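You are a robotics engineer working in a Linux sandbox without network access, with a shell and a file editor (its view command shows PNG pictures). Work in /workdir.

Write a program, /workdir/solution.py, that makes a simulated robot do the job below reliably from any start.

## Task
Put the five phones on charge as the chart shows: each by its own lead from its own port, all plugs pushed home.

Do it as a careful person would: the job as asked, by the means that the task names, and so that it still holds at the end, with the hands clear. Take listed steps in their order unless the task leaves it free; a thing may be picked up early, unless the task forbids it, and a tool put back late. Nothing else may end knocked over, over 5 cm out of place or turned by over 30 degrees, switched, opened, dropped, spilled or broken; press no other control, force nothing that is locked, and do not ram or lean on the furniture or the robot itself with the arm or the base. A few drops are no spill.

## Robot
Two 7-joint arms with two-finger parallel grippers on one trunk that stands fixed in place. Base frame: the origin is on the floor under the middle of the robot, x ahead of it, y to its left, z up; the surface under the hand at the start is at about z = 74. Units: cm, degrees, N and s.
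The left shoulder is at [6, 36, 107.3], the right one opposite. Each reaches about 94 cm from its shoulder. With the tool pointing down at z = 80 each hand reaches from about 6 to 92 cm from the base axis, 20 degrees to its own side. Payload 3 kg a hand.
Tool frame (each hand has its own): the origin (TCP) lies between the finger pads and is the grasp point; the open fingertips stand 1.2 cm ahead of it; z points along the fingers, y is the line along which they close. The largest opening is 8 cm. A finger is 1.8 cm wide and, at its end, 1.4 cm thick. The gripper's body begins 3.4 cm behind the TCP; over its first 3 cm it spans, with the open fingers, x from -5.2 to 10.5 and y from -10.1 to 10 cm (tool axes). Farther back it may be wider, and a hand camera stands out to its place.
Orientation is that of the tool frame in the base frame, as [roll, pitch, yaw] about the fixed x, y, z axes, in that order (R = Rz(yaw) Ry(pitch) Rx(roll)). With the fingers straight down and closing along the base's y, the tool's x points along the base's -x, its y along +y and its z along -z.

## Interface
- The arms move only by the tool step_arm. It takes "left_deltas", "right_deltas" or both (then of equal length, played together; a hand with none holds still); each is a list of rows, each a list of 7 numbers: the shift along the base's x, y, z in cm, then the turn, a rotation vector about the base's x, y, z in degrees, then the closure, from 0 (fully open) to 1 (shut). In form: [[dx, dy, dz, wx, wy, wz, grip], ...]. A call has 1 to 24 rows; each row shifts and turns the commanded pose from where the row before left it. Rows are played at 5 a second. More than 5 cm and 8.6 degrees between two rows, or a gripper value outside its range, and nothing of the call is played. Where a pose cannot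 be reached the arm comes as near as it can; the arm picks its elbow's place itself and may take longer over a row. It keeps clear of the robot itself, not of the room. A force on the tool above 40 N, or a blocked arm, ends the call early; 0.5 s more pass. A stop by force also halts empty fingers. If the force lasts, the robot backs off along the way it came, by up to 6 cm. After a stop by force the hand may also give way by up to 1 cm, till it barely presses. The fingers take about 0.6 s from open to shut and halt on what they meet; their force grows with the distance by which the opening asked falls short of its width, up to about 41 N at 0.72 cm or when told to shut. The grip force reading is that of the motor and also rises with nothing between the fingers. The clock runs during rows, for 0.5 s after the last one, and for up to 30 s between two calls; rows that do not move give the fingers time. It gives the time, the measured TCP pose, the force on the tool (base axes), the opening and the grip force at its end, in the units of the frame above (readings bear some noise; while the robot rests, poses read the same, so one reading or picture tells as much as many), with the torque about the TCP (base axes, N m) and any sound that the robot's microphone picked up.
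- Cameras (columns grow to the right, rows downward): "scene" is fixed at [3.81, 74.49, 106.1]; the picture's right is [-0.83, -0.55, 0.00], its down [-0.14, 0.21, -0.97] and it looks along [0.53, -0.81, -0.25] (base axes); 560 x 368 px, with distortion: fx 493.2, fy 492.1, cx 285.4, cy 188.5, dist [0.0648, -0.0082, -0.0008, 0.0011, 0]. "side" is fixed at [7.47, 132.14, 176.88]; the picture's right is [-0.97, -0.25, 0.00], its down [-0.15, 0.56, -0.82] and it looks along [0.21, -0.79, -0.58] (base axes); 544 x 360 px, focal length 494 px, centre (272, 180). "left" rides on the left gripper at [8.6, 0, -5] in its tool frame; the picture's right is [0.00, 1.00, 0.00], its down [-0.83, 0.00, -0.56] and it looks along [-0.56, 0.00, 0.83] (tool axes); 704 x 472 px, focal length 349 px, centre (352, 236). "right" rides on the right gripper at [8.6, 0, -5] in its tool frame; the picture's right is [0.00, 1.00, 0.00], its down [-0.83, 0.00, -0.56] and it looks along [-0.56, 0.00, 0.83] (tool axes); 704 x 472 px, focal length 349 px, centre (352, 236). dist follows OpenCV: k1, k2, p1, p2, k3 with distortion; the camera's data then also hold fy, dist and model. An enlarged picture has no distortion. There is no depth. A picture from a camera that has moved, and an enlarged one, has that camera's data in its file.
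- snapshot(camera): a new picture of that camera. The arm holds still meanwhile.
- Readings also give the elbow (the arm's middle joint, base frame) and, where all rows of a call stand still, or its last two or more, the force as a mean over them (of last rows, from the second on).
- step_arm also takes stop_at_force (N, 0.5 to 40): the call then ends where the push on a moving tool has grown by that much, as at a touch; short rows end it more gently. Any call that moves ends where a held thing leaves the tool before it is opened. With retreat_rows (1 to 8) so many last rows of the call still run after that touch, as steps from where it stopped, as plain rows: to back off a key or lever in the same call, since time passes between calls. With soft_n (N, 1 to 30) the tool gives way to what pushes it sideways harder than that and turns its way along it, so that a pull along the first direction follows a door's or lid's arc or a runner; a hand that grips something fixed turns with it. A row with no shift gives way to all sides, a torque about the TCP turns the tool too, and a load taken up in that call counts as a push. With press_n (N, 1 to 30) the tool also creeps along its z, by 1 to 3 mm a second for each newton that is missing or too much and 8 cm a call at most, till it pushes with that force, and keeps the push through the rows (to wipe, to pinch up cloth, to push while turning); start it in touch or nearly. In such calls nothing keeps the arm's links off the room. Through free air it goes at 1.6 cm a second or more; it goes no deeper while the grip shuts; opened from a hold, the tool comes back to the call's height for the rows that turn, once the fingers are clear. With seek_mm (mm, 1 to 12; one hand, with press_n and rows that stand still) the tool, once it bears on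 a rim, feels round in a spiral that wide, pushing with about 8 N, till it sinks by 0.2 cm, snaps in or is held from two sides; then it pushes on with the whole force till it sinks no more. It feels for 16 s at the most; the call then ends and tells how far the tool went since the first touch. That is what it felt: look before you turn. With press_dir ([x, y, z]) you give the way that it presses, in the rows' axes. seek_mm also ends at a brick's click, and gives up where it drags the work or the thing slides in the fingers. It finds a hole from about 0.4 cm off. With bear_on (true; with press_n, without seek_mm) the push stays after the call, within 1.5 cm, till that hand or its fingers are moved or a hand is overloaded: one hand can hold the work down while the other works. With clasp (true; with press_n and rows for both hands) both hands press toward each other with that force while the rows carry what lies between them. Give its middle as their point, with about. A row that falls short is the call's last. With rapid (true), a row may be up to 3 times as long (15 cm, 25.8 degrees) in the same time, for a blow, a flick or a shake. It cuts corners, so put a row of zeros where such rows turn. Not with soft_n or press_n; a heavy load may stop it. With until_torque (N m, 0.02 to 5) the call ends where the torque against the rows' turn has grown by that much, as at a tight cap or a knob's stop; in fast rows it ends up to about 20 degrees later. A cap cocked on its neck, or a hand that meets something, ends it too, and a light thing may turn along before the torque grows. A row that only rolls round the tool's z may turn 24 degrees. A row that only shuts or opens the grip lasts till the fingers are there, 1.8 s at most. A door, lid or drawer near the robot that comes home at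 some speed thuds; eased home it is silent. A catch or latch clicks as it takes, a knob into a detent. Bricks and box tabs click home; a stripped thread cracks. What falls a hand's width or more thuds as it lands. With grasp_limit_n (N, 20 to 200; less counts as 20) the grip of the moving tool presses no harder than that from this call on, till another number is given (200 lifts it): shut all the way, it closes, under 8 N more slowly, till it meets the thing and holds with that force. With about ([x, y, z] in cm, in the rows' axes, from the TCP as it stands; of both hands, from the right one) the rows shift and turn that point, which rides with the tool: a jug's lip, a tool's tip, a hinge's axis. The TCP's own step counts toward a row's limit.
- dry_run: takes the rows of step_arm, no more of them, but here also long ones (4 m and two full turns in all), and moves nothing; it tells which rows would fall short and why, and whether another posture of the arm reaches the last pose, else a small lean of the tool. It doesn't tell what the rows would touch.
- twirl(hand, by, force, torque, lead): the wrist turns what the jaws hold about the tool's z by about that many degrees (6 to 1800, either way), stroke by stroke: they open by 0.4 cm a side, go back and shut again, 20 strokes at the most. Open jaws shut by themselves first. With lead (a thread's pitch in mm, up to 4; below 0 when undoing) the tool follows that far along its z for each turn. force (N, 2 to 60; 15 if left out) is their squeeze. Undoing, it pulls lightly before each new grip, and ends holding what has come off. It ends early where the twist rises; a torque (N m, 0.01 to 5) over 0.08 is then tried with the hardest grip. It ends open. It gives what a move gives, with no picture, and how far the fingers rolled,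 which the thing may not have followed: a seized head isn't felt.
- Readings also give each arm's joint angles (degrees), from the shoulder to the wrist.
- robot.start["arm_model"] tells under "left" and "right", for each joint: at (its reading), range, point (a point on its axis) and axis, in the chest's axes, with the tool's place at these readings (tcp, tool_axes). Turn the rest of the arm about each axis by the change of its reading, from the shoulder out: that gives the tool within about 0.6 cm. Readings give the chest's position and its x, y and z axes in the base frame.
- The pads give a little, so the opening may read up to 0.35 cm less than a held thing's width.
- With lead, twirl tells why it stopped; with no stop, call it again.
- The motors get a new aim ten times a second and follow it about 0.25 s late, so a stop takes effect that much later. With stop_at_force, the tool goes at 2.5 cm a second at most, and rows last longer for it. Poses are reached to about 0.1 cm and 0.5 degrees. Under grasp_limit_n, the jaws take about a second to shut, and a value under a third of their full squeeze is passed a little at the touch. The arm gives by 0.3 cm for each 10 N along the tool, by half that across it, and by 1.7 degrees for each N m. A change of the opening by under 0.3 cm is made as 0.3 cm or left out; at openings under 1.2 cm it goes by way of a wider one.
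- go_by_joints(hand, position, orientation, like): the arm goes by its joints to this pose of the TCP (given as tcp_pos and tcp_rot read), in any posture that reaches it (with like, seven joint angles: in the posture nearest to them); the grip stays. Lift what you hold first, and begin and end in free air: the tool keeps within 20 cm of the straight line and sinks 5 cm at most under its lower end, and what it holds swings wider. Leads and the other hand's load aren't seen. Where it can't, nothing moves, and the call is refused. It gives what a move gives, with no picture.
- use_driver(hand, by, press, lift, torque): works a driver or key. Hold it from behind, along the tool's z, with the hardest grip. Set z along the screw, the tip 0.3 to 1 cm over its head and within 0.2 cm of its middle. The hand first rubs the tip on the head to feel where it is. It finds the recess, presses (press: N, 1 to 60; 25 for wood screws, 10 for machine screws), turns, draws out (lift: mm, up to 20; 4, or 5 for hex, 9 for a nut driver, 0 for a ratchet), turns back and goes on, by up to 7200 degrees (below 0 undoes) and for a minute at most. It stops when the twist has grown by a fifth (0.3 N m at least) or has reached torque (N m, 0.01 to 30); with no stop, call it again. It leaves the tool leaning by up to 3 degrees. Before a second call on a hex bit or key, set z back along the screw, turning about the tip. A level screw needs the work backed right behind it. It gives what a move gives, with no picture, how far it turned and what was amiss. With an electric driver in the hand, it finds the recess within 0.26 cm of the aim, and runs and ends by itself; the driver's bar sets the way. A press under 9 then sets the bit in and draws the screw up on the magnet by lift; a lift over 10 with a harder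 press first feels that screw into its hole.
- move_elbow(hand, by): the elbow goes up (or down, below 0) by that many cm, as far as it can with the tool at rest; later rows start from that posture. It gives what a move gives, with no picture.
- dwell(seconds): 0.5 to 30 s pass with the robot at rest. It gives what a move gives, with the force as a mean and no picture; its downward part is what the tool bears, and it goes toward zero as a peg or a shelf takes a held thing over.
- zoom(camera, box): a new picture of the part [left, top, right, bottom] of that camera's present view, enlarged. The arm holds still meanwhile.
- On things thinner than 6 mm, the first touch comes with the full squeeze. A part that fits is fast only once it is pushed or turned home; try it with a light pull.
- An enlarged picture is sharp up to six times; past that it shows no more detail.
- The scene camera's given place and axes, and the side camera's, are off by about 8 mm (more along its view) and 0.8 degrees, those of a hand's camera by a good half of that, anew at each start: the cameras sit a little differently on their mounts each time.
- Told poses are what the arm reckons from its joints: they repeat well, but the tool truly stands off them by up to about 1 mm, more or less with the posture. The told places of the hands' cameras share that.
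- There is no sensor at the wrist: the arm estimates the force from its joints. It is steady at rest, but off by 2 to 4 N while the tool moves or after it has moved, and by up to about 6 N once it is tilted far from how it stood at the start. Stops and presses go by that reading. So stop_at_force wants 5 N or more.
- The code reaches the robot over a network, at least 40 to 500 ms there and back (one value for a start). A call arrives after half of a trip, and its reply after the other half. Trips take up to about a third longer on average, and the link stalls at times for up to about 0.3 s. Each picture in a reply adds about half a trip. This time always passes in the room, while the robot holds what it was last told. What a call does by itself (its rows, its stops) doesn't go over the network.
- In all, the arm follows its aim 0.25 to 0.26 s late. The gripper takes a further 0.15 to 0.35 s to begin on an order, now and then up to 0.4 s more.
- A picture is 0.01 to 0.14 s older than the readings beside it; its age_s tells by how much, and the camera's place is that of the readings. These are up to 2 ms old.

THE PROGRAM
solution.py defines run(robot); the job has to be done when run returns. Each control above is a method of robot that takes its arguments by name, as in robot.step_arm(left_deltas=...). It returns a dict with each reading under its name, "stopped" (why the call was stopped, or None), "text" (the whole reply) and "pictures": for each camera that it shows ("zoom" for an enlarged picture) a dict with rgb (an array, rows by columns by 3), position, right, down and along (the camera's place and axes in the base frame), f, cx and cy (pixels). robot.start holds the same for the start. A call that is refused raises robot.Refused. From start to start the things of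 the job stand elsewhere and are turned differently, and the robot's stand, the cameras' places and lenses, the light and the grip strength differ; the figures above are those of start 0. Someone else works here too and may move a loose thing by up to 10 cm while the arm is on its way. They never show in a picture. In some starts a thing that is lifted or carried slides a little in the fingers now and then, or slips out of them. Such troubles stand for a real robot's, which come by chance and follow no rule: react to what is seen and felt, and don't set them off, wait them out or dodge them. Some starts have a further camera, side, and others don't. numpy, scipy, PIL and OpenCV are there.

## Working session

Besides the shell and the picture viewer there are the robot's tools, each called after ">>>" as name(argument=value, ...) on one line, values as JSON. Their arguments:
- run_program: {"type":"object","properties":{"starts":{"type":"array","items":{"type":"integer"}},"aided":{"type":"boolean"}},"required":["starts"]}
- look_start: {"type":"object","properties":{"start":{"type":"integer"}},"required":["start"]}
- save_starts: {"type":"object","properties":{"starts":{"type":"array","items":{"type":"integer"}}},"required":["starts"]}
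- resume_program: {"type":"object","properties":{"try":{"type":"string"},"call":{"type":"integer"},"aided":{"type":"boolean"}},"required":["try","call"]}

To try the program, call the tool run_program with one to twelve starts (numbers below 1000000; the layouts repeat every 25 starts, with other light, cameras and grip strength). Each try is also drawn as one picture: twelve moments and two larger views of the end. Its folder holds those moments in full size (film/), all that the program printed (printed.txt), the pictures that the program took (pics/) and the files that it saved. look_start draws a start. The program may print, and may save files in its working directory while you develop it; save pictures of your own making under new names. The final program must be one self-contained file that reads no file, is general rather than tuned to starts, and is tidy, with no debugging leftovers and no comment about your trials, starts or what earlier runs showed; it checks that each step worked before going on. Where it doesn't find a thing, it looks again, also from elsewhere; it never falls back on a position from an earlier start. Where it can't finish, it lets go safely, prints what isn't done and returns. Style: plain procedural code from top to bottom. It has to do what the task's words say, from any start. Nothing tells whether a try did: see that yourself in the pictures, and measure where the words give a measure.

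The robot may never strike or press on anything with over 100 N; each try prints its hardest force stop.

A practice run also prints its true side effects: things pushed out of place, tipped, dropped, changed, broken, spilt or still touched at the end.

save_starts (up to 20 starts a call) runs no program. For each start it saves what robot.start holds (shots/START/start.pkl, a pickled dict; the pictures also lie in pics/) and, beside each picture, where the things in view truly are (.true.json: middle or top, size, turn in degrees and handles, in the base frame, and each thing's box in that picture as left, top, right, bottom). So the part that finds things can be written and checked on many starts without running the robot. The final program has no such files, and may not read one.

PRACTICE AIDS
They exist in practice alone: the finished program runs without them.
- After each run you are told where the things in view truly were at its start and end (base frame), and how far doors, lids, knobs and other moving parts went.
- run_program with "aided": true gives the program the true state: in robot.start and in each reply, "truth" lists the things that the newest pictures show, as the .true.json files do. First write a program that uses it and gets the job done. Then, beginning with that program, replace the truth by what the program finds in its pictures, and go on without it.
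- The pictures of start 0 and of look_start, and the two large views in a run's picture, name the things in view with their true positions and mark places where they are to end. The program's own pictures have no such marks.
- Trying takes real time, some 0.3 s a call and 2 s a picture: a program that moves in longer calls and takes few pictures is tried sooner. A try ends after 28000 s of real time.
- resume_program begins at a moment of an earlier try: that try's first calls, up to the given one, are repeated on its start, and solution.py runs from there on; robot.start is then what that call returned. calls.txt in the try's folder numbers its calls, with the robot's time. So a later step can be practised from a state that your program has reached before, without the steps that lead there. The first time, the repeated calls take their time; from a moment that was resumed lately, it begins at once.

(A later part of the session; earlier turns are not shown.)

View /workdir/runs/043_start11921/film.png

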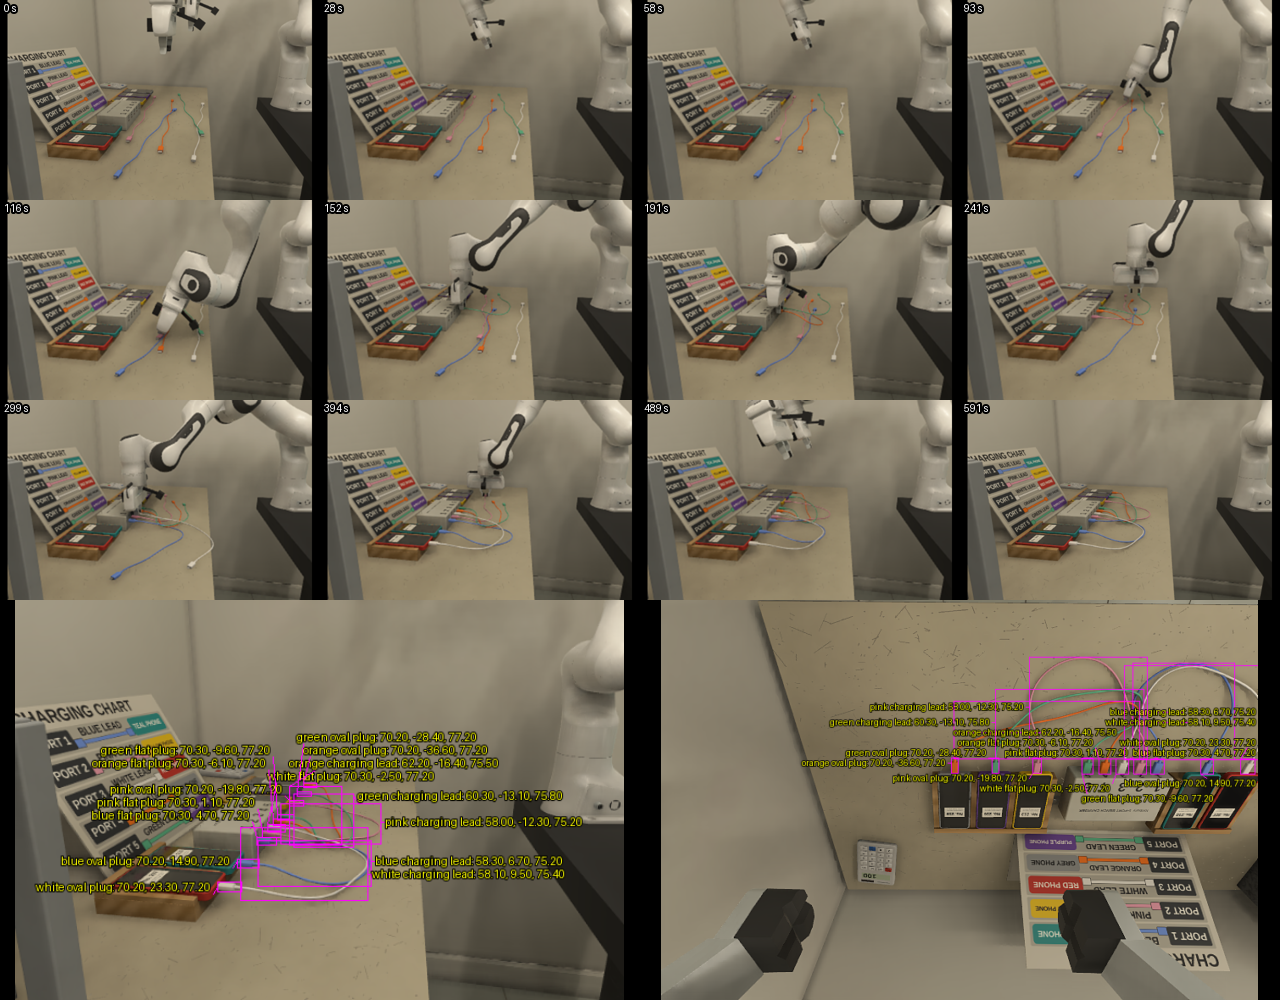

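```bash
cd /workdir && grep -n "snapshot" runs/042_start11921/calls.txt | cut -c1-60 | tr '\n' ';'; echo; grep -n "snap\b" runs/042_start11921/calls.txt | cut -c1-80; sed -n 200,212p runs/042_start11921/calls.txt | cut -c1-200; cat tv.py; ls exp*
```

```text
3:3 3.0 s snapshot;4:4 3.1 s snapshot;13:13 11.3 s snapshot;14:14 11.3 s snapshot;17:17 17.5 s snapshot;18:18 17.6 s snapshot;22:22 24.0 s snapshot;24:24 25.6 s snapshot;27:27 30.9 s snapshot;28:28 30.9 s snapshot;32:32 38.7 s snapshot;40:40 51.4 s snapshot;41:41 51.4 s snapshot;45:45 58.9 s snapshot;53:53 74.0 s snapshot;54:54 74.0 s snapshot;58:58 82.4 s snapshot;66:66 96.7 s snapshot;67:67 96.7 s snapshot;71:71 106.1 s snapshot;79:79 124.2 s snapshot;80:80 124.3 s snapshot;84:84 133.1 s snapshot;104:104 164.7 s snapshot;105:105 164.8 s snapshot;109:109 171.9 s snapshot;118:118 188.0 s snapshot;119:119 188.1 s snapshot;123:123 196.3 s snapshot;142:142 222.8 s snapshot;143:143 222.9 s snapshot;147:147 230.8 s snapshot;165:165 258.4 s snapshot;166:166 258.4 s snapshot;170:170 267.1 s snapshot;182:182 283.9 s snapshot;183:183 283.9 s snapshot;187:187 292.8 s snapshot;210:210 330.7 s snapshot;211:211 330.8 s snapshot;215:215 338.0 s snapshot;237:237 371.1 s snapshot;238:238 371.1 s snapshot;242:242 379.3 s snapshot;264:264 410.2 s snapshot;265:265 410.3 s snapshot;269:269 417.1 s snapshot;282:282 446.9 s snapshot;283:283 447.0 s snapshot;287:287 453.8 s snapshot;299:299 476.7 s snapshot;300:300 476.8 s snapshot;304:304 484.9 s snapshot;336:336 532.9 s snapshot;337:337 533.0 s snapshot;341:341 540.8 s snapshot;363:363 574.8 s snapshot;364:364 574.9 s snapshot;368:368 581.8 s snapshot;408:408 636.9 s snapshot;409:409 637.0 s snapshot;413:413 643.5 s snapshot;426:426 665.2 s snapshot;427:427 665.3 s snapshot;431:431 672.1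 s snapshot;445:445 697.1 s snapshot;446:446 697.2 s snapshot;450:450 703.7 s snapshot;465:465 729.1 s snapshot;466:466 729.2 s snapshot;470:470 737.4 s snapshot;491:491 769.2 s snapshot;492:492 769.3 s snapshot;496:496 776.9 s snapshot;520:520 817.8 s snapshot;521:521 817.9 s snapshot;525:525 825.1 s snapshot;
200 311.2 s step_arm
201 314.0 s step_arm
202 315.1 s step_arm
203 318.9 s step_arm
204 319.8 s step_arm
205 322.5 s step_arm
206 323.9 s step_arm
207 325.7 s step_arm
208 327.8 s go_by_joints
209 330.6 s go_by_joints
210 330.7 s snapshot
211 330.8 s snapshot
212 334.5 s go_by_joints
import sys,json,glob,re,numpy as np,cv2
from PIL import Image
import solution as S
def load(f):
    p=json.load(open(f.replace('.png','.json')))
    return dict(rgb=np.array(Image.open(f).convert('RGB')),**{k:np.array(p[k],float) for k in('position','right','down','along')},f=p.get('f') or p.get('fx'),cx=p['cx'],cy=p['cy'])
d,front,mid=sys.argv[1],float(sys.argv[2]),float(sys.argv[3]); lo,hi=int(sys.argv[4]),int(sys.argv[5])
ims=[]
for f in sorted(glob.glob(d+'/pics/*_left.png')):
    n=int(f.split('/')[-1][:3]); g=f.replace('%03d_left'%n,'%03d_right'%(n+1))
    if not(lo<=n<=hi) or not glob.glob(g): continue
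    pts=S.grid_points(np.arange(front+3,front-36,-0.13),np.arange(mid+48,mid-48,-0.13),74.4)
    a,b=(np.nan_to_num(S.sample(p['rgb'],S.project(p,pts))) for p in(load(f),load(g)))
    im=np.ascontiguousarray(np.where((pts[...,1:2]>mid),a,b).astype(np.uint8))
    cv2.putText(im,str(n),(5,25),0,0.8,(255,0,0),2); ims.append(im)
while len(ims)%2: ims.append(ims[0]*0)
Image.fromarray(np.vstack([np.hstack(ims[k:k+2]) for k in range(0,len(ims),2)])).save('view/a.png')
exp1.py
exp2.py
exp3.py
exp4.py
exp5.py
exp6.py
exp7.py
exp8.py
```

```bash
cd /workdir && cp solution.py /tmp/dev_sol.py && python3 build.py final && python3 tv.py runs/042_start11921 71.5 -6.7 160 340; cp /tmp/dev_sol.py solution.py; cat exp8.py; sed -n 183,186p runs/042_start11921/calls.txt
```

```text
1483 lines

def _go(robot):
    job=DEV.job=_new_job(SimpleNamespace(start=dict(pictures={h:robot.snapshot(camera=h)['pictures'][h] for h in HANDS})))
    job.robot=Spy(robot); job.reading=robot.dwell(seconds=0.5); job.middle=-6.7
    T={t['name']:t for h in HANDS for t in robot.snapshot(camera=h)['truth']}
    job.front=front=max(T[n]['centre'][0] for n in T if 'flat plug' in n)+1.2
    y0=T['white flat plug']['centre'][1]+2.5; job.middle+=y0
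    for h in HANDS: set_opening(job,h,8.0)
    calibrate_cameras(job); print(job.mount)
    Y=dict(zip([(l,k) for k in PLUGS for l in LEAD_TONES],[4.7,1.1,-2.5,-6.1,-9.7,14.9,-19.9,23.3,-36.7,-28.3]))
    job.sockets={e:np.array([front,y0+y,SOCKET_Z]) for e,y in Y.items()}; job.seated=set(Y)
    while True:
        look_at_seats(job)
        proud = [end for end in sorted(job.seated) if job.gaps[end] > SNUG and job.pressed[end] < PRESSES]
        if not proud: break
        for end in proud: press_home(job, end)
    for h in HANDS: park(job,h)
183 283.9 s snapshot
184 288.6 s go_by_joints
185 291.6 s go_by_joints
186 292.8 s step_arm
```

View /workdir/view/a.png

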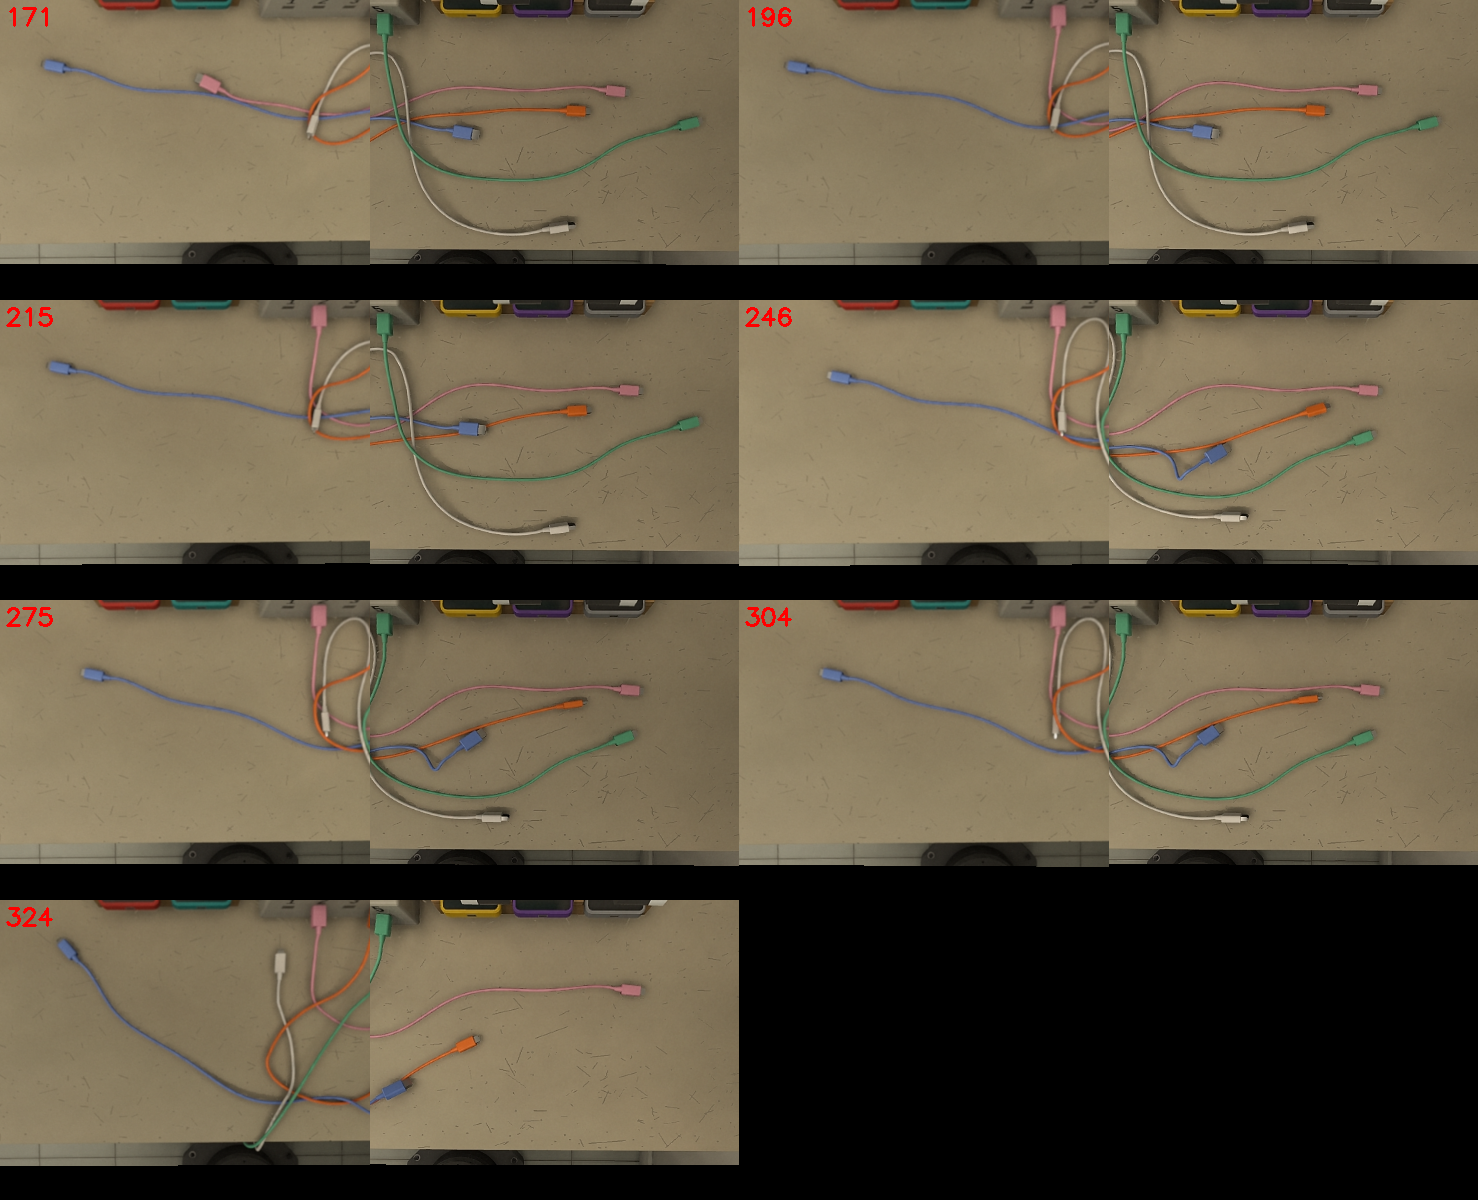

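```bash
cd /workdir && cat > exp9.py <<'EOF'

def _go(robot):
    job=DEV.job=SimpleNamespace(robot=Spy(robot),reading=robot.start,**pickle.loads(RESUME[1])); DEV.calls=200
    job.seated={(l,'flat') for l in('green','orange','pink')}; job.snapped=set(job.seated)
    job.tries=Counter({('pink','flat'):3,('pink','oval'):2,('green','flat'):1,('orange','flat'):2,('blue','flat'):1})
    job.reading=robot.dwell(seconds=0.5)
    for h in HANDS: job.closure[h]=1-job.reading[h+'_gripper_width']/8.03
    DEV.cap=45
    work(job)
EOF
python3 build.py resume runs/043_start11921 28 exp9.py
```

```text
1596 lines
```

>>> resume_program(try="042_start11921", call=209, aided=true)

```text
start 11921: the program ran to its end; ended at 1415 s after 708 calls; force stops 5, the hardest at 40 N; side effects: none; picture: runs/044_start11921/film.png
truly, at the start (base frame, cm): blue charging lead middle [61.9, 7.4, 74.3]; blue flat plug middle [57.6, -18.5, 74.5], turned 168.0 degrees; blue oval plug middle [65.4, 33.4, 74.4], turned -7.0 degrees; pink charging lead middle [69.5, -12.0, 74.2]; pink flat plug middle [68.5, 14.3, 74.4], turned 2.0 degrees; pink oval plug middle [70.5, -38.1, 74.4], turned -178.0 degrees; white charging lead middle [46.3, -3.5, 74.2]; white flat plug middle [45.2, -29.7, 74.4], turned 178.0 degrees; white oval plug middle [47.5, 22.7, 74.4], turned -3.0 degrees; orange charging lead middle [58.6, -7.0, 74.2]; orange flat plug middle [57.3, 19.2, 74.4], turned 4.0 degrees; orange oval plug middle [60.4, -33.2, 74.4], turned -177.0 degrees; green charging lead middle [52.2, -20.3, 74.3]; green flat plug middle [45.6, 5.1, 74.5], turned 16.0 degrees; green oval plug middle [58.2, -45.8, 74.4], turned -167.0 degrees; teal cased phone middle [78.8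, 14.9, 77.2], turned -90.0 degrees
truly, at the end (base frame, cm): blue charging lead middle [61.5, 1.9, 76.2]; blue flat plug middle [70.3, 4.7, 77.2], turned -90.0 degrees; blue oval plug middle [70.1, 14.6, 77.1], turned -79.0 degrees; pink charging lead middle [58.0, -11.1, 75.0]; pink flat plug middle [70.3, 1.1, 77.2], turned -90.0 degrees; pink oval plug middle [70.2, -19.9, 77.2], turned -90.0 degrees; white charging lead middle [58.3, 4.0, 75.5]; white flat plug middle [56.7, 10.0, 74.6], turned 19.0 degrees; white oval plug middle [51.0, 21.2, 74.8], turned 1.0 degrees; orange charging lead middle [63.3, -14.3, 75.2]; orange flat plug middle [70.1, -5.7, 77.2], turned -104.0 degrees; orange oval plug middle [70.1, -36.0, 77.2], turned -113.0 degrees; green charging lead middle [60.1, -13.6, 75.5]; green flat plug middle [70.3, -9.6, 77.2], turned -92.0 degrees; green oval plug middle [70.2, -28.3, 77.2], turned -90.0 degrees; teal cased phone middle [78.8, 14.9, 77.2], turned -90.0 degrees
capped
seated 8 turns 45 t 1415.2 real 2245 pressed {} gaps []
```

```bash
cd /workdir && grep -v "socket\|   aim\|   lower\|   rough\|   place" runs/044_start11921/log.txt | cut -c1-190
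```

```text
[204 333] overview seated 3 b(-16,-13,-60,1.6) p(-8,-33,-96,1.4) b(-7,35,78,1.4) g(-14,-32,-68,1.4) o(-11,-26,-72,1.2) w(-13,6,-180,0.8) w(-25,-15,-94,0.8) | bF3.0 wF1.6 wO2.2 oO1.5
[204 333] TURN ('blue', 'flat') right try 2 True
[213 348]    width 1.52
[214 348]    fit [ 0.28 -0.03 -0.89 -7.5   0.  ] [(([-0.01, -0.14, -0.38]), -31)]
[214 348]    held (array([ 0.39, -0.03, -1.03, -7.5 ]), -0.14) 42.3
[219 354]    fit [ 0.47 -0.03 -0.93 -6.5   0.  ] [(([ 0.01, -0.04, -0.37]), -33)]
[221 361]    push 20 False [0.9  0.05 0.  ] 1.52
[222 364]    push 30 False [0.95 0.11 0.08] 1.52
[223 365]    LAY [-12.17 -12.     0.6 ] -36
[232 379] overview seated 3 b(-8,32,77,1.4) p(-8,-33,-96,1.4) b(-10,-11,-106,1.4) g(-14,-32,-65,1.4) o(-11,-26,-72,1.2) w(-13,6,-177,1.0) w(-25,-15,-96,0.8) | bF1.8 bO1.2 wF1.6 wO2.1 oO1.5
[232 379] TURN ('blue', 'flat') right try 3 True
[241 396]    width 0.8
[241 396]    held None 41.8
[243 397]    fit [ 0.31 -0.17 -0.41  1.5  35.  ] [(([ 0.36,  0.04, -0.64]), -3)]
[252 412]    width 0.8
[252 412]    FLATTEN True 0.8
[252 412]    held None 42.0
[252 412]    LAY [-12.17 -11.     0.6 ] -34
[258 426]       HEARD thud
[261 432] overview seated 3 p(-8,-33,-95,1.4) g(-14,-32,-65,1.4) b(-13,9,86,1.4) o(-11,-26,-66,1.0) b(-2,-23,-10,1.2) w(-13,6,-172,0.8) w(-25,-16,-95,0.8) | bF2.7 bO1.2 wF1.6 wO2.4 oO1.5
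[261 432] TURN ('blue', 'flat') left try 4 True
[270 446]    width 1.2
[271 446]    fit [  0.31  -0.06  -1.23 -22.   -15.  ] [(([ 0.02,  0.16, -1.07]), 0)]
[271 446]    SQUARE
[277 454]    width 1.2
[278 454]    fit [  0.3    0.02  -0.91 -18.   -10.  ] [(([ 0.04,  0.11, -0.84]), 0)]
[278 454]    held None 37.2
[280 456]    fit [  0.21  -0.19  -0.46 -24.    40.  ] [(([ 0.01,  0.05, -0.79]), 0)]
[287 468]    width 1.2
[287 468]    FLATTEN True 1.2
[288 468]    fit [  0.27   0.03  -0.45 -16.     0.  ] [(([ 0.16,  0.14, -0.86]), 0)]
[288 468]    SQUARE
[294 476]    width 1.2
[295 476]    fit [  0.44  -0.01  -0.52 -16.     0.  ] [(([ 0.18,  0.12, -0.86]), 0)]
[295 476]    held None 36.5
[295 476]    LAY [-13.67  17.     0.6 ] 49
[304 490] overview seated 3 p(-8,-33,-95,1.4) b(-13,18,71,1.4) b(-3,-23,-62,1.4) g(-14,-32,-63,1.4) w(-26,-16,-96,0.8) o(-10,-20,-43,0.8) | bF2.5 bO1.2 wF1.6 wO1.5 oO1.6
[304 490] DRAG blue flat [ -2.85 -22.66   0.6 ]
[308 499]    hold ('right', 'pinch', array([-15.27, -10.77,  88.94]), 17.2)
[314 504]       STOPPED stopped in row 1 (right hand): the force on the tool passed its limit at 40 N (the reading ['drag_cable', 'set_opening'] [1.4, 0.7, -1.1] [0.1, -1.2, 0.5]
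[314 506]    width 0.32
[322 523] overview seated 3 b(-16,-2,-20,1.6) w(-27,-13,-94,1.6) b(-10,15,72,1.4) p(-8,-33,-95,1.4) g(-18,-26,-68,1.4) o(-10,-21,-46,1.0) b(-27,0,-178,0.8) | bF2.8 bO1.3 wO1.2 oO1.5
[322 523] TURN ('blue', 'flat') right try 6 True
[331 537]    width 0.8
[331 537]    held None 42.2
[333 538]    fit [  0.39  -0.15  -0.83 -21.   -40.  ] [(([-0.45,  0.01, -0.09]), -18)]
[342 554]    width 0.8
[342 554]    FLATTEN True 0.8
[342 554]    held None 42.1
[342 554]    LAY [-16.67  -8.     0.6 ] -34
[351 568] overview seated 3 b(-17,-7,-37,1.6) w(-27,-13,-94,1.4) b(-10,15,66,1.4) p(-8,-31,-90,1.4) g(-18,-26,-68,1.4) o(-11,-21,-47,1.4) w(-13,10,141,1.2) | bF2.7 bO1.4 wO1.2 oO1.4
[351 568] TURN ('blue', 'flat') right try 7 True
[360 583]    width 0.84
[360 583]    held None 42.0
[362 584]    fit [  0.18  -0.01  -0.22 -12.5   65.  ] [(([-0.06, -0.02, -0.18]), -13)]
[368 593]       STOPPED stopped in row 6 (right hand): the force on the tool passed its limit at 40 N (the reading ['roll_flat', 'shift'] [2.8, 1.8, -0.1] [0.6, -1.4, 1.3]
[370 596]    width 1.44
[370 596]    FLATTEN True 1.44
[371 596]    fit [ -0.19   0.    -0.33   0.5  -40.  ] [(([-0.22, -0.13, -0.43]), 0)]
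[371 596]    SQUARE
[377 605]    width 0.84
[377 605]    held None 42.1
[377 605]    LAY [-15.67  -9.     0.6 ] -35
[386 617] overview seated 3 b(-16,-9,-35,1.6) w(-27,-14,-94,1.4) b(-10,15,64,1.4) p(-8,-31,-88,1.4) g(-18,-26,-67,1.4) o(-11,-21,-47,1.4) w(-13,10,140,1.2) | bF2.7 bO1.4 wO1.2 oO1.4
[386 617] TURN ('white', 'flat') right try 1 True
[395 632]    width 1.48
[396 632]    fit [ 0.2   0.01 -0.86 -0.5  -5.  ] [(([ 0.29, -0.08, -0.98]), 0)]
[396 632]    held (array([ 0.33,  0.01, -1.03, -0.5 ]), -0.16) 42.3
[401 638]    fit [ 0.16  0.02 -0.84 -0.5  -5.  ] [(([ 0.2 , -0.06, -1.05]), 0)]
[403 644]    push 20 False [ 0.41  0.06 -0.02] 1.48
[404 648]    push 30 False [ 0.49  0.08 -0.09] 1.48
[405 649]    LAY [-23.67 -19.     0.6 ] -75
[414 664] overview seated 3 w(-24,-19,-78,1.6) p(-8,-31,-86,1.4) g(-17,-26,-61,1.4) b(-12,-5,-132,1.2) o(-11,-21,-47,1.4) b(-9,17,54,1.2) w(-12,10,120,1.2) | bF2.6 bO1.7 wO1.2 oO1.4
[414 664] TURN ('white', 'flat') right try 2 True
[423 680]    width 1.48
[424 680]    fit [ 0.1   0.02 -0.92 -2.5   0.  ] [(([ 0.19, -0.1 , -1.06]), -2)]
[424 680]    held (array([ 0.22,  0.02, -1.07, -2.5 ]), -0.15) 41.7
[429 687]    fit [ 0.03  0.03 -0.87 -2.5   0.  ] [(([ 0.06, -0.02, -1.1 ]), -2)]
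[431 695]    push 20 True [1.1  0.06 0.03] 1.48
[438 704] overview seated 4 p(-8,-31,-87,1.4) b(-9,-3,-153,1.4) g(-18,-25,-77,1.4) b(-9,16,87,1.0) o(-10,-21,-48,1.2) w(-12,9,140,1.2) w(-6,3,-180,0.8) w(-4,3,-2,0.8) | bF1.7 bO1.5 wO1.6 oO1
[438 704] TURN ('blue', 'flat') right try 8 True
[447 720]    width 0.84
[447 720]    LAY [-15.67  -9.     0.6 ] 100
[456 734] overview seated 4 p(-8,-31,-87,1.4) b(-7,15,68,1.4) g(-18,-25,-77,1.4) o(-10,-21,-48,1.2) b(-2,-18,-69,0.8) w(-12,9,156,1.2) b(-4,-14,120,0.8) w(-5,2,-171,0.8) | bF3.8 wO1.5 oO1.5 
[456 734] DRAG blue flat [ -2.12 -18.06   0.6 ]
[460 742]    hold None
[465 750] overview seated 4 b(-7,15,69,1.4) p(-8,-31,-86,1.4) b(-4,-2,84,1.4) g(-18,-25,-77,1.4) o(-10,-21,-48,1.2) w(-12,9,158,1.2) w(-4,3,0,0.8) | bF1.8 bO1.2 wO1.5 oO1.5 gF1.2
[465 750] TURN ('blue', 'oval') left try 1 True
[473 765]    width 1.2
[474 765]    fit [ 0.12 -0.01 -0.93  0.   25.  ] [(([ 0.11,  0.12, -1.09]), 0)]
[474 765]    SQUARE
[480 773]    width 1.2
[481 773]    fit [ 0.05 -0.02 -0.77 -0.5  20.  ] [(([ 0.12,  0.13, -0.94]), 0)]
[481 773]    held (array([ 0.27, -0.02, -1.04, -0.5 ]), -0.28) 36.1
[486 780]    fit [ 0.09 -0.02 -0.78  0.   20.  ] [(([ 0.12, -0.11, -0.94]), 0)]
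[488 785]    push 20 False [ 0.23 -0.03 -0.06] 1.2
[489 788]    push 30 False [ 0.33 -0.07 -0.1 ] 1.2
[494 791]    fit [-0.06 -0.02 -0.72  2.5  20.  ] [(([-0.05, -0.03, -0.94]), 3)]
[496 798]    push 20 True [ 0.65 -0.01 -0.06] 1.2
[503 805] overview seated 5 p(-8,-31,-87,1.4) g(-18,-23,-83,1.4) o(-11,-21,-59,1.4) b(-2,0,160,1.4) w(-6,3,169,0.8) | bF2.6 oO1.4
[503 805] DRAG white oval [-5.62  3.18  0.6 ]
[503 805]    hold None
[507 809] overview seated 5 p(-8,-31,-87,1.4) g(-18,-23,-83,1.4) o(-11,-21,-59,1.4) b(-2,0,159,1.4) w(-6,3,169,0.8) | bF2.6 oO1.4
[507 809] DRAG white oval [-5.52  3.14  0.6 ]
[507 809]    hold None
[511 812] overview seated 5 p(-8,-31,-87,1.4) g(-18,-23,-83,1.4) o(-11,-21,-59,1.4) b(-2,0,159,1.4) w(-6,3,170,0.8) | bF2.6 wO1.2 oO1.4
[511 812] DRAG white oval [-5.52  3.15  0.6 ]
[511 812]    hold None
[515 816] overview seated 5 p(-8,-31,-88,1.4) g(-18,-23,-83,1.4) o(-11,-21,-59,1.4) b(-2,0,159,1.4) w(-6,3,169,0.8) | bF2.6 wO1.2 oO1.4
[515 816] DRAG white oval [-5.52  3.16  0.6 ]
[515 816]    hold None
[519 819] overview seated 5 p(-8,-31,-88,1.4) g(-18,-23,-83,1.4) o(-11,-21,-59,1.4) b(-2,0,160,1.4) w(-6,3,170,0.8) | bF2.6 wO1.2 oO1.4
[519 819] DRAG white oval [-5.52  3.15  0.6 ]
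[519 819]    hold None
[523 823] overview seated 5 p(-8,-31,-87,1.4) g(-18,-23,-83,1.4) o(-11,-21,-58,1.4) b(-2,0,159,1.4) w(-6,3,169,0.8) | bF2.6 wO1.2 oO1.4
[523 823] DRAG blue flat [-1.84  0.35  0.6 ]
[527 830]    hold ('right', 'pinch', array([-6.56, -5.27, 30.95]), 7.4)
[532 838]    width 0.2
[539 848] overview seated 5 p(-8,-31,-87,1.4) b(-5,-6,-30,1.4) g(-18,-23,-82,1.4) o(-11,-21,-59,1.4) w(-6,3,171,0.8) | bF2.6 wO1.2 oO1.3
[539 848] DRAG white oval [-5.54  3.06  0.6 ]
[539 848]    hold None
[543 852] overview seated 5 p(-8,-31,-87,1.4) b(-5,-6,-32,1.4) g(-18,-23,-82,1.4) o(-11,-21,-59,1.4) w(-6,3,171,0.8) | bF2.6 oO1.3
[543 852] DRAG white oval [-5.52  3.06  0.6 ]
[543 852]    hold None
[547 855] overview seated 5 p(-8,-31,-87,1.4) b(-5,-6,-30,1.4) g(-18,-23,-82,1.4) o(-11,-21,-59,1.4) w(-6,3,172,0.8) | bF2.6 oO1.3
[547 855] DRAG blue flat [-4.91 -5.88  0.6 ]
[551 863]    hold ('right', 'pinch', array([-10.57,  -6.93,  43.5 ]), 5.8)
[556 870]       STOPPED stopped in row 1 (right hand): the force on the tool passed its limit at 40 N (the reading ['drag_cable', 'set_opening'] [1.4, 0.6, -0.1] [0.4, -0.2, 1.0]
[556 871]    width 0.0
[564 886] overview seated 5 b(-13,-3,-34,1.4) p(-8,-31,-87,1.4) g(-18,-23,-82,1.4) o(-11,-21,-58,1.4) w(-6,3,171,0.8) | bF2.7 oO1.3
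[564 886] DRAG white oval [-5.62  3.08  0.6 ]
[564 886]    hold None
[568 889] overview seated 5 b(-13,-3,-34,1.4) p(-8,-31,-86,1.4) o(-11,-21,-58,1.4) g(-18,-23,-82,1.4) w(-6,3,171,0.8) | bF2.7 oO1.3
[568 889] TURN ('blue', 'flat') right try 12 True
[577 904]    width 0.8
[577 904]    held None 42.1
[579 905]    fit [  0.13  -0.11  -0.96 -18.    55.  ] [(([ 0.42, -0.25, -0.58]), -14)]
[588 920]    width 1.48
[588 920]    FLATTEN True 1.48
[589 920]    fit [ 0.62  0.01 -0.69 -0.5  30.  ] [(([ 0.72, -0.05, -0.83]), 0)]
[589 920]    SQUARE
[595 929]    width 1.52
[596 929]    fit [  0.84   0.02  -0.67 -10.     0.  ] [(([ 0.9 , -0.09, -0.86]), -10)]
[596 929]    held (array([  0.96,   0.02,  -0.82, -10.  ]), -0.15) 41.3
[601 935]    fit [ 0.88  0.02 -0.68 -9.5   0.  ] [(([ 0.87, -0.09, -0.93]), -9)]
[603 942]    push 20 True [0.96 0.1  0.14] 1.52
[610 950] overview seated 6 p(-7,-32,-83,1.4) o(-11,-21,-60,1.4) g(-19,-23,-80,1.4) | wO1.2 oO1.2
[610 950] DRAG white oval [-10.17   4.3    0.6 ]
[610 950]    hold None
[614 953] overview seated 6 p(-7,-32,-83,1.4) o(-11,-21,-60,1.4) g(-19,-23,-80,1.4) | wO1.2 oO1.2
[614 953] TURN ('pink', 'oval') right try 3 True
[622 967]    width 1.2
[623 967]    fit [ 0.29  0.02 -0.6  -1.    0.  ] [(([ 0.4 , -0.14, -0.73]), -2)]
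[623 967]    held (array([ 0.48,  0.02, -0.83, -1.  ]), -0.23) 41.5
[628 974]    fit [ 0.36  0.   -0.64 -0.5   0.  ] [(([ 0.2 , -0.08, -0.77]), -1)]
[630 979]    push 20 False [0.34 0.02 0.07] 1.2
[631 983]    push 30 True [ 1.    0.04 -0.03] 1.2
[638 991] overview seated 7 o(-11,-21,-58,1.4) g(-19,-23,-80,1.4) | wO1.2 oO1.2
[638 991] TURN ('orange', 'oval') right try 1 True
[646 1006]    width 1.2
[647 1006]    fit [  0.26   0.01  -0.6    0.5  -20.  ] [(([ 0.18, -0.1 , -0.73]), 0)]
[647 1006]    SQUARE
[653 1014]    width 1.2
[654 1014]    fit [ 0.21  0.01 -0.65  0.   -5.  ] [(([ 0.26, -0.11, -0.83]), 0)]
[654 1014]    held (array([ 0.35,  0.01, -0.83,  0.  ]), -0.18) 36.1
[659 1020]    fit [ 0.28  0.01 -0.69  0.5  -5.  ] [(([ 0.17, -0.06, -0.81]), 0)]
[661 1026]    push 20 False [ 0.56  0.02 -0.03] 1.2
[662 1030]    push 30 False [ 0.7   0.03 -0.11] 1.2
[663 1031]    LAY [-10.17 -27.     0.6 ] -56
[672 1045] overview seated 7 o(-11,-28,-36,1.4) g(-18,-24,-59,1.4) w(-13,7,149,1.2) | 
[672 1045] PUSHBACK grey 5.1
[684 1070] overview seated 7 o(-11,-28,-35,1.4) g(-18,-24,-59,1.4) w(-13,7,151,1.2) | 
[684 1070] PUSHBACK grey 1.0
[695 1089] overview seated 7 o(-11,-28,-36,1.4) g(-18,-24,-59,1.4) w(-13,7,149,1.2) | 
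[695 1089] TURN ('green', 'oval') right try 1 True
[704 1102]    width 1.2
[705 1102]    fit [ 0.16  0.   -0.73  0.5   0.  ] [(([ 0.24, -0.15, -0.87]), 0)]
[705 1102]    held (array([ 0.27,  0.  , -0.87,  0.5 ]), -0.14) 42.0
[710 1108]    fit [ 0.12  0.02 -0.67  1.5   0.  ] [(([ 0.09, -0.08, -0.9 ]), 0)]
[712 1115]    push 20 True [0.94 0.05 0.01] 1.16
[719 1123] overview seated 8 o(-11,-28,-35,1.4) w(-13,7,151,1.2) | wO1.2
[719 1123] TURN ('orange', 'oval') right try 2 True
[728 1136]    width 1.2
[729 1136]    fit [ 0.12  0.01 -0.65 -0.5   0.  ] [(([ 0.15, -0.14, -0.84]), 0)]
[729 1136]    held (array([ 0.27,  0.01, -0.84, -0.5 ]), -0.19) 42.2
[734 1141]    fit [ 0.13  0.01 -0.66 -0.5   0.  ] [(([ 0.15,  0.01, -0.85]), 0)]
[736 1148]    push 20 True [0.96 0.05 0.04] 1.2
[743 1156] overview seated 9 w(-13,7,144,1.2) w(-7,2,-177,0.8) | wO1.2
[743 1156] TURN ('white', 'oval') right try 10 True
[752 1172]    width 1.24
[755 1175]    width 1.2
[755 1175]    LAY [-15.17  23.     0.6 ] 60
[756 1175]       HEARD pop
[764 1190] overview seated 8 w(-8,6,-8,1.6) w(-16,22,90,0.8) | wF2.0 wO2.0
[764 1190] TURN ('white', 'flat') right try 3 True
[773 1205] overview seated 8 w(-8,6,-8,1.6) w(-16,22,92,0.8) | wF2.0 wO2.0
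[773 1205] DRAG white flat [-7.52  6.24  0.6 ]
[777 1212]    hold ('left', 'pinch', array([-13.71,   8.35, -23.2 ]), 6.6)
[783 1220]    width 0.28
[784 1220]       touch stopped in row 23 (left hand): the force
[790 1232] overview seated 8 w(-10,11,20,1.6) w(-15,21,76,0.8) b(-17,11,108,1.0) | wF1.8 wO1.7
[790 1232] TURN ('white', 'flat') left try 5 True
[803 1251] overview seated 8 w(-10,11,25,1.6) w(-15,21,79,0.8) b(-17,11,111,1.0) | wF1.7 wO1.5
[803 1251] DRAG white flat [-10.11  11.38   0.6 ]
[807 1260]    hold ('left', 'pinch', array([-14.56,  16.18, -65.87]), 6.6)
[813 1268]    width 0.32
[821 1283] overview seated 8 w(-12,16,96,1.4) w(-19,29,100,1.2) w(-10,6,-78,0.8) | wF1.8 wO1.4
[821 1283] TURN ('white', 'flat') left try 7 True
[830 1298]    width 1.48
[831 1298]    fit [ -0.11  -0.04  -0.73  -0.5  -35.  ] [(([-0.07,  0.09, -0.95]), -2)]
[831 1298]    SQUARE
[837 1310]    width 0.84
[837 1310]    held None 18.9
[837 1310]    FLATTEN True 0.84
[837 1310]    held None 18.9
[837 1310]    LAY [-14.67  17.     0.6 ] 51
[846 1325] overview seated 8 w(-15,16,120,1.4) w(-20,28,142,0.8) | wF1.4 wO1.5
[846 1325] TURN ('white', 'flat') right try 8 True
[855 1339] overview seated 8 w(-15,16,120,1.4) w(-20,28,141,0.8) | wF1.4 wO1.5
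[855 1339] DRAG white flat [-20.18  28.07   0.6 ]
[859 1346]    hold ('left', 'pinch', array([-17.49,  24.92, -66.18]), 4.2)
[865 1352]    width 0.32
[872 1364] overview seated 8 w(-15,16,120,1.4) w(-18,25,162,0.8) | wF1.4 wO1.5
[872 1364] TURN ('white', 'flat') right try 10 True
[881 1379]    width 0.72
[881 1379]    held None 41.9
[883 1380]    fit [  0.09  -0.07  -0.63  -0.5  -60.  ] [(([ 0.73, -0.34, -0.6 ]), 0)]
[891 1392]       STOPPED stopped in row 1 (right hand): the force on the tool passed its limit at 40 N (the reading ['roll_flat', 'set_opening'] [3.4, 0.2, 1.1] [1.2, -1.0, 3.2]
[891 1393]    width 1.12
[891 1393]    FLATTEN True 1.12
[892 1393]    fit [  0.73   0.02  -0.21  -2.5  -45.  ] [(([ 1.14,  0.07, -0.55]), 2)]
[892 1393]    SQUARE
[896 1397]       STOPPED stopped in row 5 (right hand): the held thing left the tool; the commanded pose is now the ['measure_hold', 'square_up'] [3.2, 0.2, 1.1] [0.4, -2.4, 0.0]
[898 1400]    width 0.72
[898 1400]    held None 29.6
[898 1400]    LAY [-19.17  25.     0.6 ] 69
[907 1415] overview seated 8 w(-15,17,118,1.4) w(-21,28,114,0.8) | wF1.4 wO2.1
```

```bash
cd /workdir && python3 - <<'EOF'
import glob,re
for f in sorted(glob.glob('runs/02[6-9]_*/log.txt')+glob.glob('runs/03*/log.txt')+glob.glob('runs/04*/log.txt')):
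    L=open(f).read().split('\n')
    turns=[];cur=None
    for l in L:
        if 'TURN' in l or 'DRAG' in l or 'PRESS' in l: cur=[l]; turns.append(cur)
        elif cur is not None: cur.append(l)
    for t in turns:
        if 'TURN' in t[0] and any('push 30 False' in l for l in t):
            print(f[5:-8],re.sub(r'\[.*?\] ','',t[0],1))
            for l in t:
                if re.search('fit|held|push|LAY|AIM|HEARD',l): print('      ',re.sub(r'\s+',' ',re.sub(r'^\[.*?\] ','',l)))
EOF
```

```text
026_start2913 TURN ('pink', 'oval') right try 1 True
        fit [ 0.25 -0.02 -0.73 1. 0. ] [(([ 0.35, 0.06, -0.89]), 0)]
        held (array([ 0.38, -0.02, -0.89, 1. ]), -0.16) 30.0
        fit [ 0.86 -0.06 -1.1 4. 5. ] [(([ 0.39, -0.11, -0.87]), 0)]
        push 20 False [ 0.68 0.05 -0.04] 1.2
        push 30 False [ 0.76 0.01 -0.07] 1.2
        fit [ 0.11 -0.01 -0.67 3. 5. ] [(([ 0.33, -0.04, -0.85]), 2)]
        push 20 True [0.72 0.05 0.02] 1.2
027_start3912 TURN ('pink', 'oval') right try 1 True
        fit [ 0.32 0.02 -0.75 1.5 0. ] [(([ 0.22, -0.09, -0.79]), 0)]
        held (array([ 0.35, 0.02, -0.79, 1.5 ]), -0.05) 31.2
        fit [ 0.21 0.01 -0.73 3.5 0. ] [(([ 0.12, 0.03, -0.83]), 3)]
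        push 20 False [ 0.23 0.01 -0.03] 1.19
        push 30 False [ 0.66 0.04 -0.26] 1.22
        fit [ 1.28 0.03 -0.78 -22.5 0. ] [(([-0.27, 0.04, -0.86]), 9)]
        AIM none
        LAY [ -9.23 -23. 0.6 ] -50
027_start3912 TURN ('pink', 'oval') right try 2 True
        fit [ 0.06 0.02 -0.67 -0.5 0. ] [(([ 0.15, -0.05, -0.82]), 0)]
        held (array([ 0.17, 0.02, -0.82, -0.5 ]), -0.15) 31.2
        fit [ 0.09 0.02 -0.69 3. 0. ] [(([ 0.12, 0. , -0.83]), 2)]
        push 20 False [0.2 0.11 0.01] 1.19
        push 30 False [ 0.55 0.1 -0.23] 1.21
        fit [ 1.26 0.03 -0.73 -22. 0. ] [(([-0.25, 0.03, -0.81]), 10)]
        AIM none
        LAY [ -9.23 -23. 0.6 ] -50
027_start3912 TURN ('pink', 'oval') right try 3 True
        fit [ 0. 0.02 -0.69 -0.5 0. ] [(([ 0.08, -0.02, -0.8 ]), 0)]
        held (array([ 0.09, 0.02, -0.8 , -0.5 ]), -0.12) 30.6
        fit [-0.02 0.02 -0.68 -0.5 0. ] [(([ 0.04, -0.02, -0.84]), -1)]
        push 20 False [ 0.16 -0.01 0.09] 1.19
        fit [-0.05 0.01 -0.66 -0.5 0. ] [(([-0.03, -0.01, -0.78]), 0)]
        push 20 False [ 0.18 -0.07 0.14] 1.19
        push 30 False [ 0.73 -0.06 -0.12] 1.21
        fit [-0.01 0. -0.75 -8. 5. ] [(([-0.55, -0.02, -0.86]), 6)]
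        push 20 False [ 0.8 0.03 -0.23] 1.2
        push 30 False [ 1.3 0.01 -0.59] 1.21
        fit [ 1.5 0.05 -0.95 -16. 0. ] [(([-0.75, -0.06, -1. ]), 25)]
        AIM none
        LAY [ -9.23 -22.5 0.6 ] -49
027_start4322 TURN ('pink', 'oval') right try 1 True
        fit [ 0.27 0.02 -0.68 -0.5 0. ] [(([ 0.32, -0.07, -0.75]), -1)]
        held (array([ 0.41, 0.02, -0.85, -0.5 ]), -0.17) 25.4
        fit [ 0.67 -0. -0.92 1. 0. ] [(([ 0.27, 0.1 , -0.86]), -1)]
        push 20 False [ 0.52 0.01 -0.01] 1.22
        push 30 False [ 0.9 0.04 -0.28] 1.22
        fit [ 1.28 -0. -0.73 -22. 0. ] [(([-0.06, 0.09, -0.87]), 7)]
        AIM none
        LAY [ -9.33 -28. 0.6 ] -55
027_start4710 TURN ('white', 'oval') left try 1 True
        fit [-0.06 0.01 -0.96 -4. 0. ] [(([ 0.14, -0.15, -1.17]), 0)]
        held (array([ 0.09, 0.01, -1.13, -4. ]), -0.18) 44.9
        fit [ 0.57 0.03 -1.21 -7.5 0. ] [(([ 0.12, 0.12, -1.21]), 0)]
        push 20 False [ 0.83 -0.04 0.07] 1.15
        push 30 False [ 1.21 -0.03 -0.36] 1.15
        fit [-0.05 -0. -0.84 -8. 0. ] [(([-0.11, 0.13, -1.13]), 10)]
        push 20 False [ 0.54 -0.07 0.11] 1.15
        push 30 False [ 1.17 -0.02 -0.15] 1.19
        fit [ 1.61 0.04 -1.2 -15. 0. ] [(([-0.31, 0.15, -1.48]), 40)]
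        AIM none
        LAY [-13.32 42. 0.6 ] 70
040_start8600 TURN ('pink', 'oval') left try 5 True
        fit [ 0.11 -0. -0.52 -6. 40. ] [(([ 0.2 , -0.02, -0.72]), -6)]
        fit [ 0.2 0.07 -1.01 -21.5 -50. ] [(([ 0.41, -0.02, -0.63]), -6)]
        held None 17.9
        fit [ 0.27 -0.06 -0.78 -6. 60. ] [(([ 0.55, -0.31, -0.54]), -10)]
        fit [ 0.49 -0.02 -0.36 -3.5 20. ] [(([ 0.9 , -0.04, -0.7 ]), -2)]
        held (array([ 0.67, -0.02, -0.59, -3.5 ]), -0.22) 34.6
        fit [ 0.67 -0.01 -0.45 -3. 25. ] [(([ 0.92, -0.03, -0.68]), -2)]
        push 20 False [-0.1 -0.04 -0.08] 1.22
        fit [ 0.73 -0. -0.43 5. 25. ] [(([ 0.77, 0.02, -0.56]), 5)]
        push 20 False [ 0.42 -0.3 -0.27] 1.22
        push 30 False [ 0.59 -0.37 -0.69] 1.22
        LAY [-12.45 -9. 0.6 ] -29
040_start9607 TURN ('pink', 'oval') right try 1 True
        fit [ 0.33 0.01 -0.81 0.5 0. ] [(([ 0.51, -0.02, -0.84]), 0)]
        held (array([ 0.36, 0.01, -0.85, 0.5 ]), -0.04) 35.8
        fit [ 0.29 0.03 -0.79 0.5 0. ] [(([ 0.34, -0.19, -0.81]), 0)]
        push 20 False [0.21 0.01 0.03] 1.18
        push 30 False [ 0.38 -0.03 -0.06] 1.18
        fit [ 0.12 0.01 -0.73 5.5 0. ] [(([ 0.2 , -0.2 , -0.82]), 5)]
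        push 20 True [0.85 0.06 0.14] 1.18
040_start9607 TURN ('orange', 'oval') right try 1 True
        fit [ 0.25 0.01 -0.78 0. 0. ] [(([ 0.4 , -0.16, -0.86]), 0)]
        held (array([ 0.32, 0.01, -0.86, 0. ]), -0.08) 35.9
        fit [ 0.25 0.02 -0.78 0. 0. ] [(([ 0.29, -0.15, -0.86]), 0)]
        push 20 False [ 0.38 -0.05 -0.06] 1.18
        push 30 False [ 0.63 -0.02 -0.16] 1.18
        LAY [-16.3 -23. 0.6] -61
040_start9607 TURN ('orange', 'oval') right try 2 True
        fit [ 0.26 0.02 -0.77 0. 0. ] [(([ 0.51, -0.11, -0.85]), 0)]
        held (array([ 0.32, 0.02, -0.85, 0. ]), -0.08) 35.9
        fit [ 0.26 0.03 -0.77 0. 0. ] [(([ 0.34, -0.11, -0.89]), 0)]
        push 20 False [ 0.25 -0.04 0.01] 1.18
        push 30 False [ 0.55 -0.03 -0.31] 1.18
        LAY [-17.3 -26. 0.6] -66
040_start9607 TURN ('orange', 'oval') right try 3 True
        fit [ 0.17 0.02 -0.81 1. 0. ] [(([ 0.34, -0.13, -0.92]), 1)]
        held (array([ 0.26, 0.02, -0.92, 1. ]), -0.11) 36.3
        fit [ 0.21 0.02 -0.82 1.5 0. ] [(([ 0.23, -0.12, -0.86]), 1)]
        push 20 False [0.31 0.01 0.16] 1.18
        push 30 False [0.47 0.07 0.14] 1.18
        LAY [-16.3 -26. 0.6] -64
040_start9607 TURN ('orange', 'oval') right try 4 True
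        fit [ 0.18 0.01 -0.74 -0.5 0. ] [(([ 0.38, -0.17, -0.86]), 0)]
        held (array([ 0.27, 0.01, -0.86, -0.5 ]), -0.12) 36.6
        fit [ 0.28 0.02 -0.78 0. 0. ] [(([ 0.29, -0.16, -0.9 ]), 0)]
        push 20 False [ 0.22 -0. -0.01] 1.18
        push 30 False [ 0.38 -0. -0.14] 1.18
        fit [ 0.12 0.02 -0.73 5.5 0. ] [(([ 0.13, -0.19, -0.85]), 5)]
        push 20 True [0.98 0.03 0.03] 1.18
044_start11921 TURN ('blue', 'flat') right try 2 True
        fit [ 0.28 -0.03 -0.89 -7.5 0. ] [(([-0.01, -0.14, -0.38]), -31)]
        held (array([ 0.39, -0.03, -1.03, -7.5 ]), -0.14) 42.3
        fit [ 0.47 -0.03 -0.93 -6.5 0. ] [(([ 0.01, -0.04, -0.37]), -33)]
        push 20 False [0.9 0.05 0. ] 1.52
        push 30 False [0.95 0.11 0.08] 1.52
        LAY [-12.17 -12. 0.6 ] -36
044_start11921 TURN ('white', 'flat') right try 1 True
        fit [ 0.2 0.01 -0.86 -0.5 -5. ] [(([ 0.29, -0.08, -0.98]), 0)]
        held (array([ 0.33, 0.01, -1.03, -0.5 ]), -0.16) 42.3
        fit [ 0.16 0.02 -0.84 -0.5 -5. ] [(([ 0.2 , -0.06, -1.05]), 0)]
        push 20 False [ 0.41 0.06 -0.02] 1.48
        push 30 False [ 0.49 0.08 -0.09] 1.48
        LAY [-23.67 -19. 0.6 ] -75
044_start11921 TURN ('blue', 'oval') left try 1 True
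        fit [ 0.12 -0.01 -0.93 0. 25. ] [(([ 0.11, 0.12, -1.09]), 0)]
        fit [ 0.05 -0.02 -0.77 -0.5 20. ] [(([ 0.12, 0.13, -0.94]), 0)]
        held (array([ 0.27, -0.02, -1.04, -0.5 ]), -0.28) 36.1
        fit [ 0.09 -0.02 -0.78 0. 20. ] [(([ 0.12, -0.11, -0.94]), 0)]
        push 20 False [ 0.23 -0.03 -0.06] 1.2
        push 30 False [ 0.33 -0.07 -0.1 ] 1.2
        fit [-0.06 -0.02 -0.72 2.5 20. ] [(([-0.05, -0.03, -0.94]), 3)]
        push 20 True [ 0.65 -0.01 -0.06] 1.2
044_start11921 TURN ('orange', 'oval') right try 1 True
        fit [ 0.26 0.01 -0.6 0.5 -20. ] [(([ 0.18, -0.1 , -0.73]), 0)]
        fit [ 0.21 0.01 -0.65 0. -5. ] [(([ 0.26, -0.11, -0.83]), 0)]
        held (array([ 0.35, 0.01, -0.83, 0. ]), -0.18) 36.1
        fit [ 0.28 0.01 -0.69 0.5 -5. ] [(([ 0.17, -0.06, -0.81]), 0)]
        push 20 False [ 0.56 0.02 -0.03] 1.2
        push 30 False [ 0.7 0.03 -0.11] 1.2
        LAY [-10.17 -27. 0.6 ] -56<stdin>:10: DeprecationWarning: 'count' is passed as positional argument
```

```bash
cd /workdir && python3 - <<'EOF'
from ed import sub
sub('src/g_run.py','lead is not home in its socket.','lead does not show as home in its socket.')
sub('dev.py',"hook('lower',after=lambda r,job,hand,pose: say('   lower',rel(pose),'left %.2f'%r))","hook('lower',after=lambda r,job,hand,pose: say('   lower',rel(pose),'left %.2f'%r,'HIGH' if abs(pose[2]-OVER_CABLES)<1e-6 else ''))")
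EOF
python3 build.py dev
```

```text
1587 lines
```

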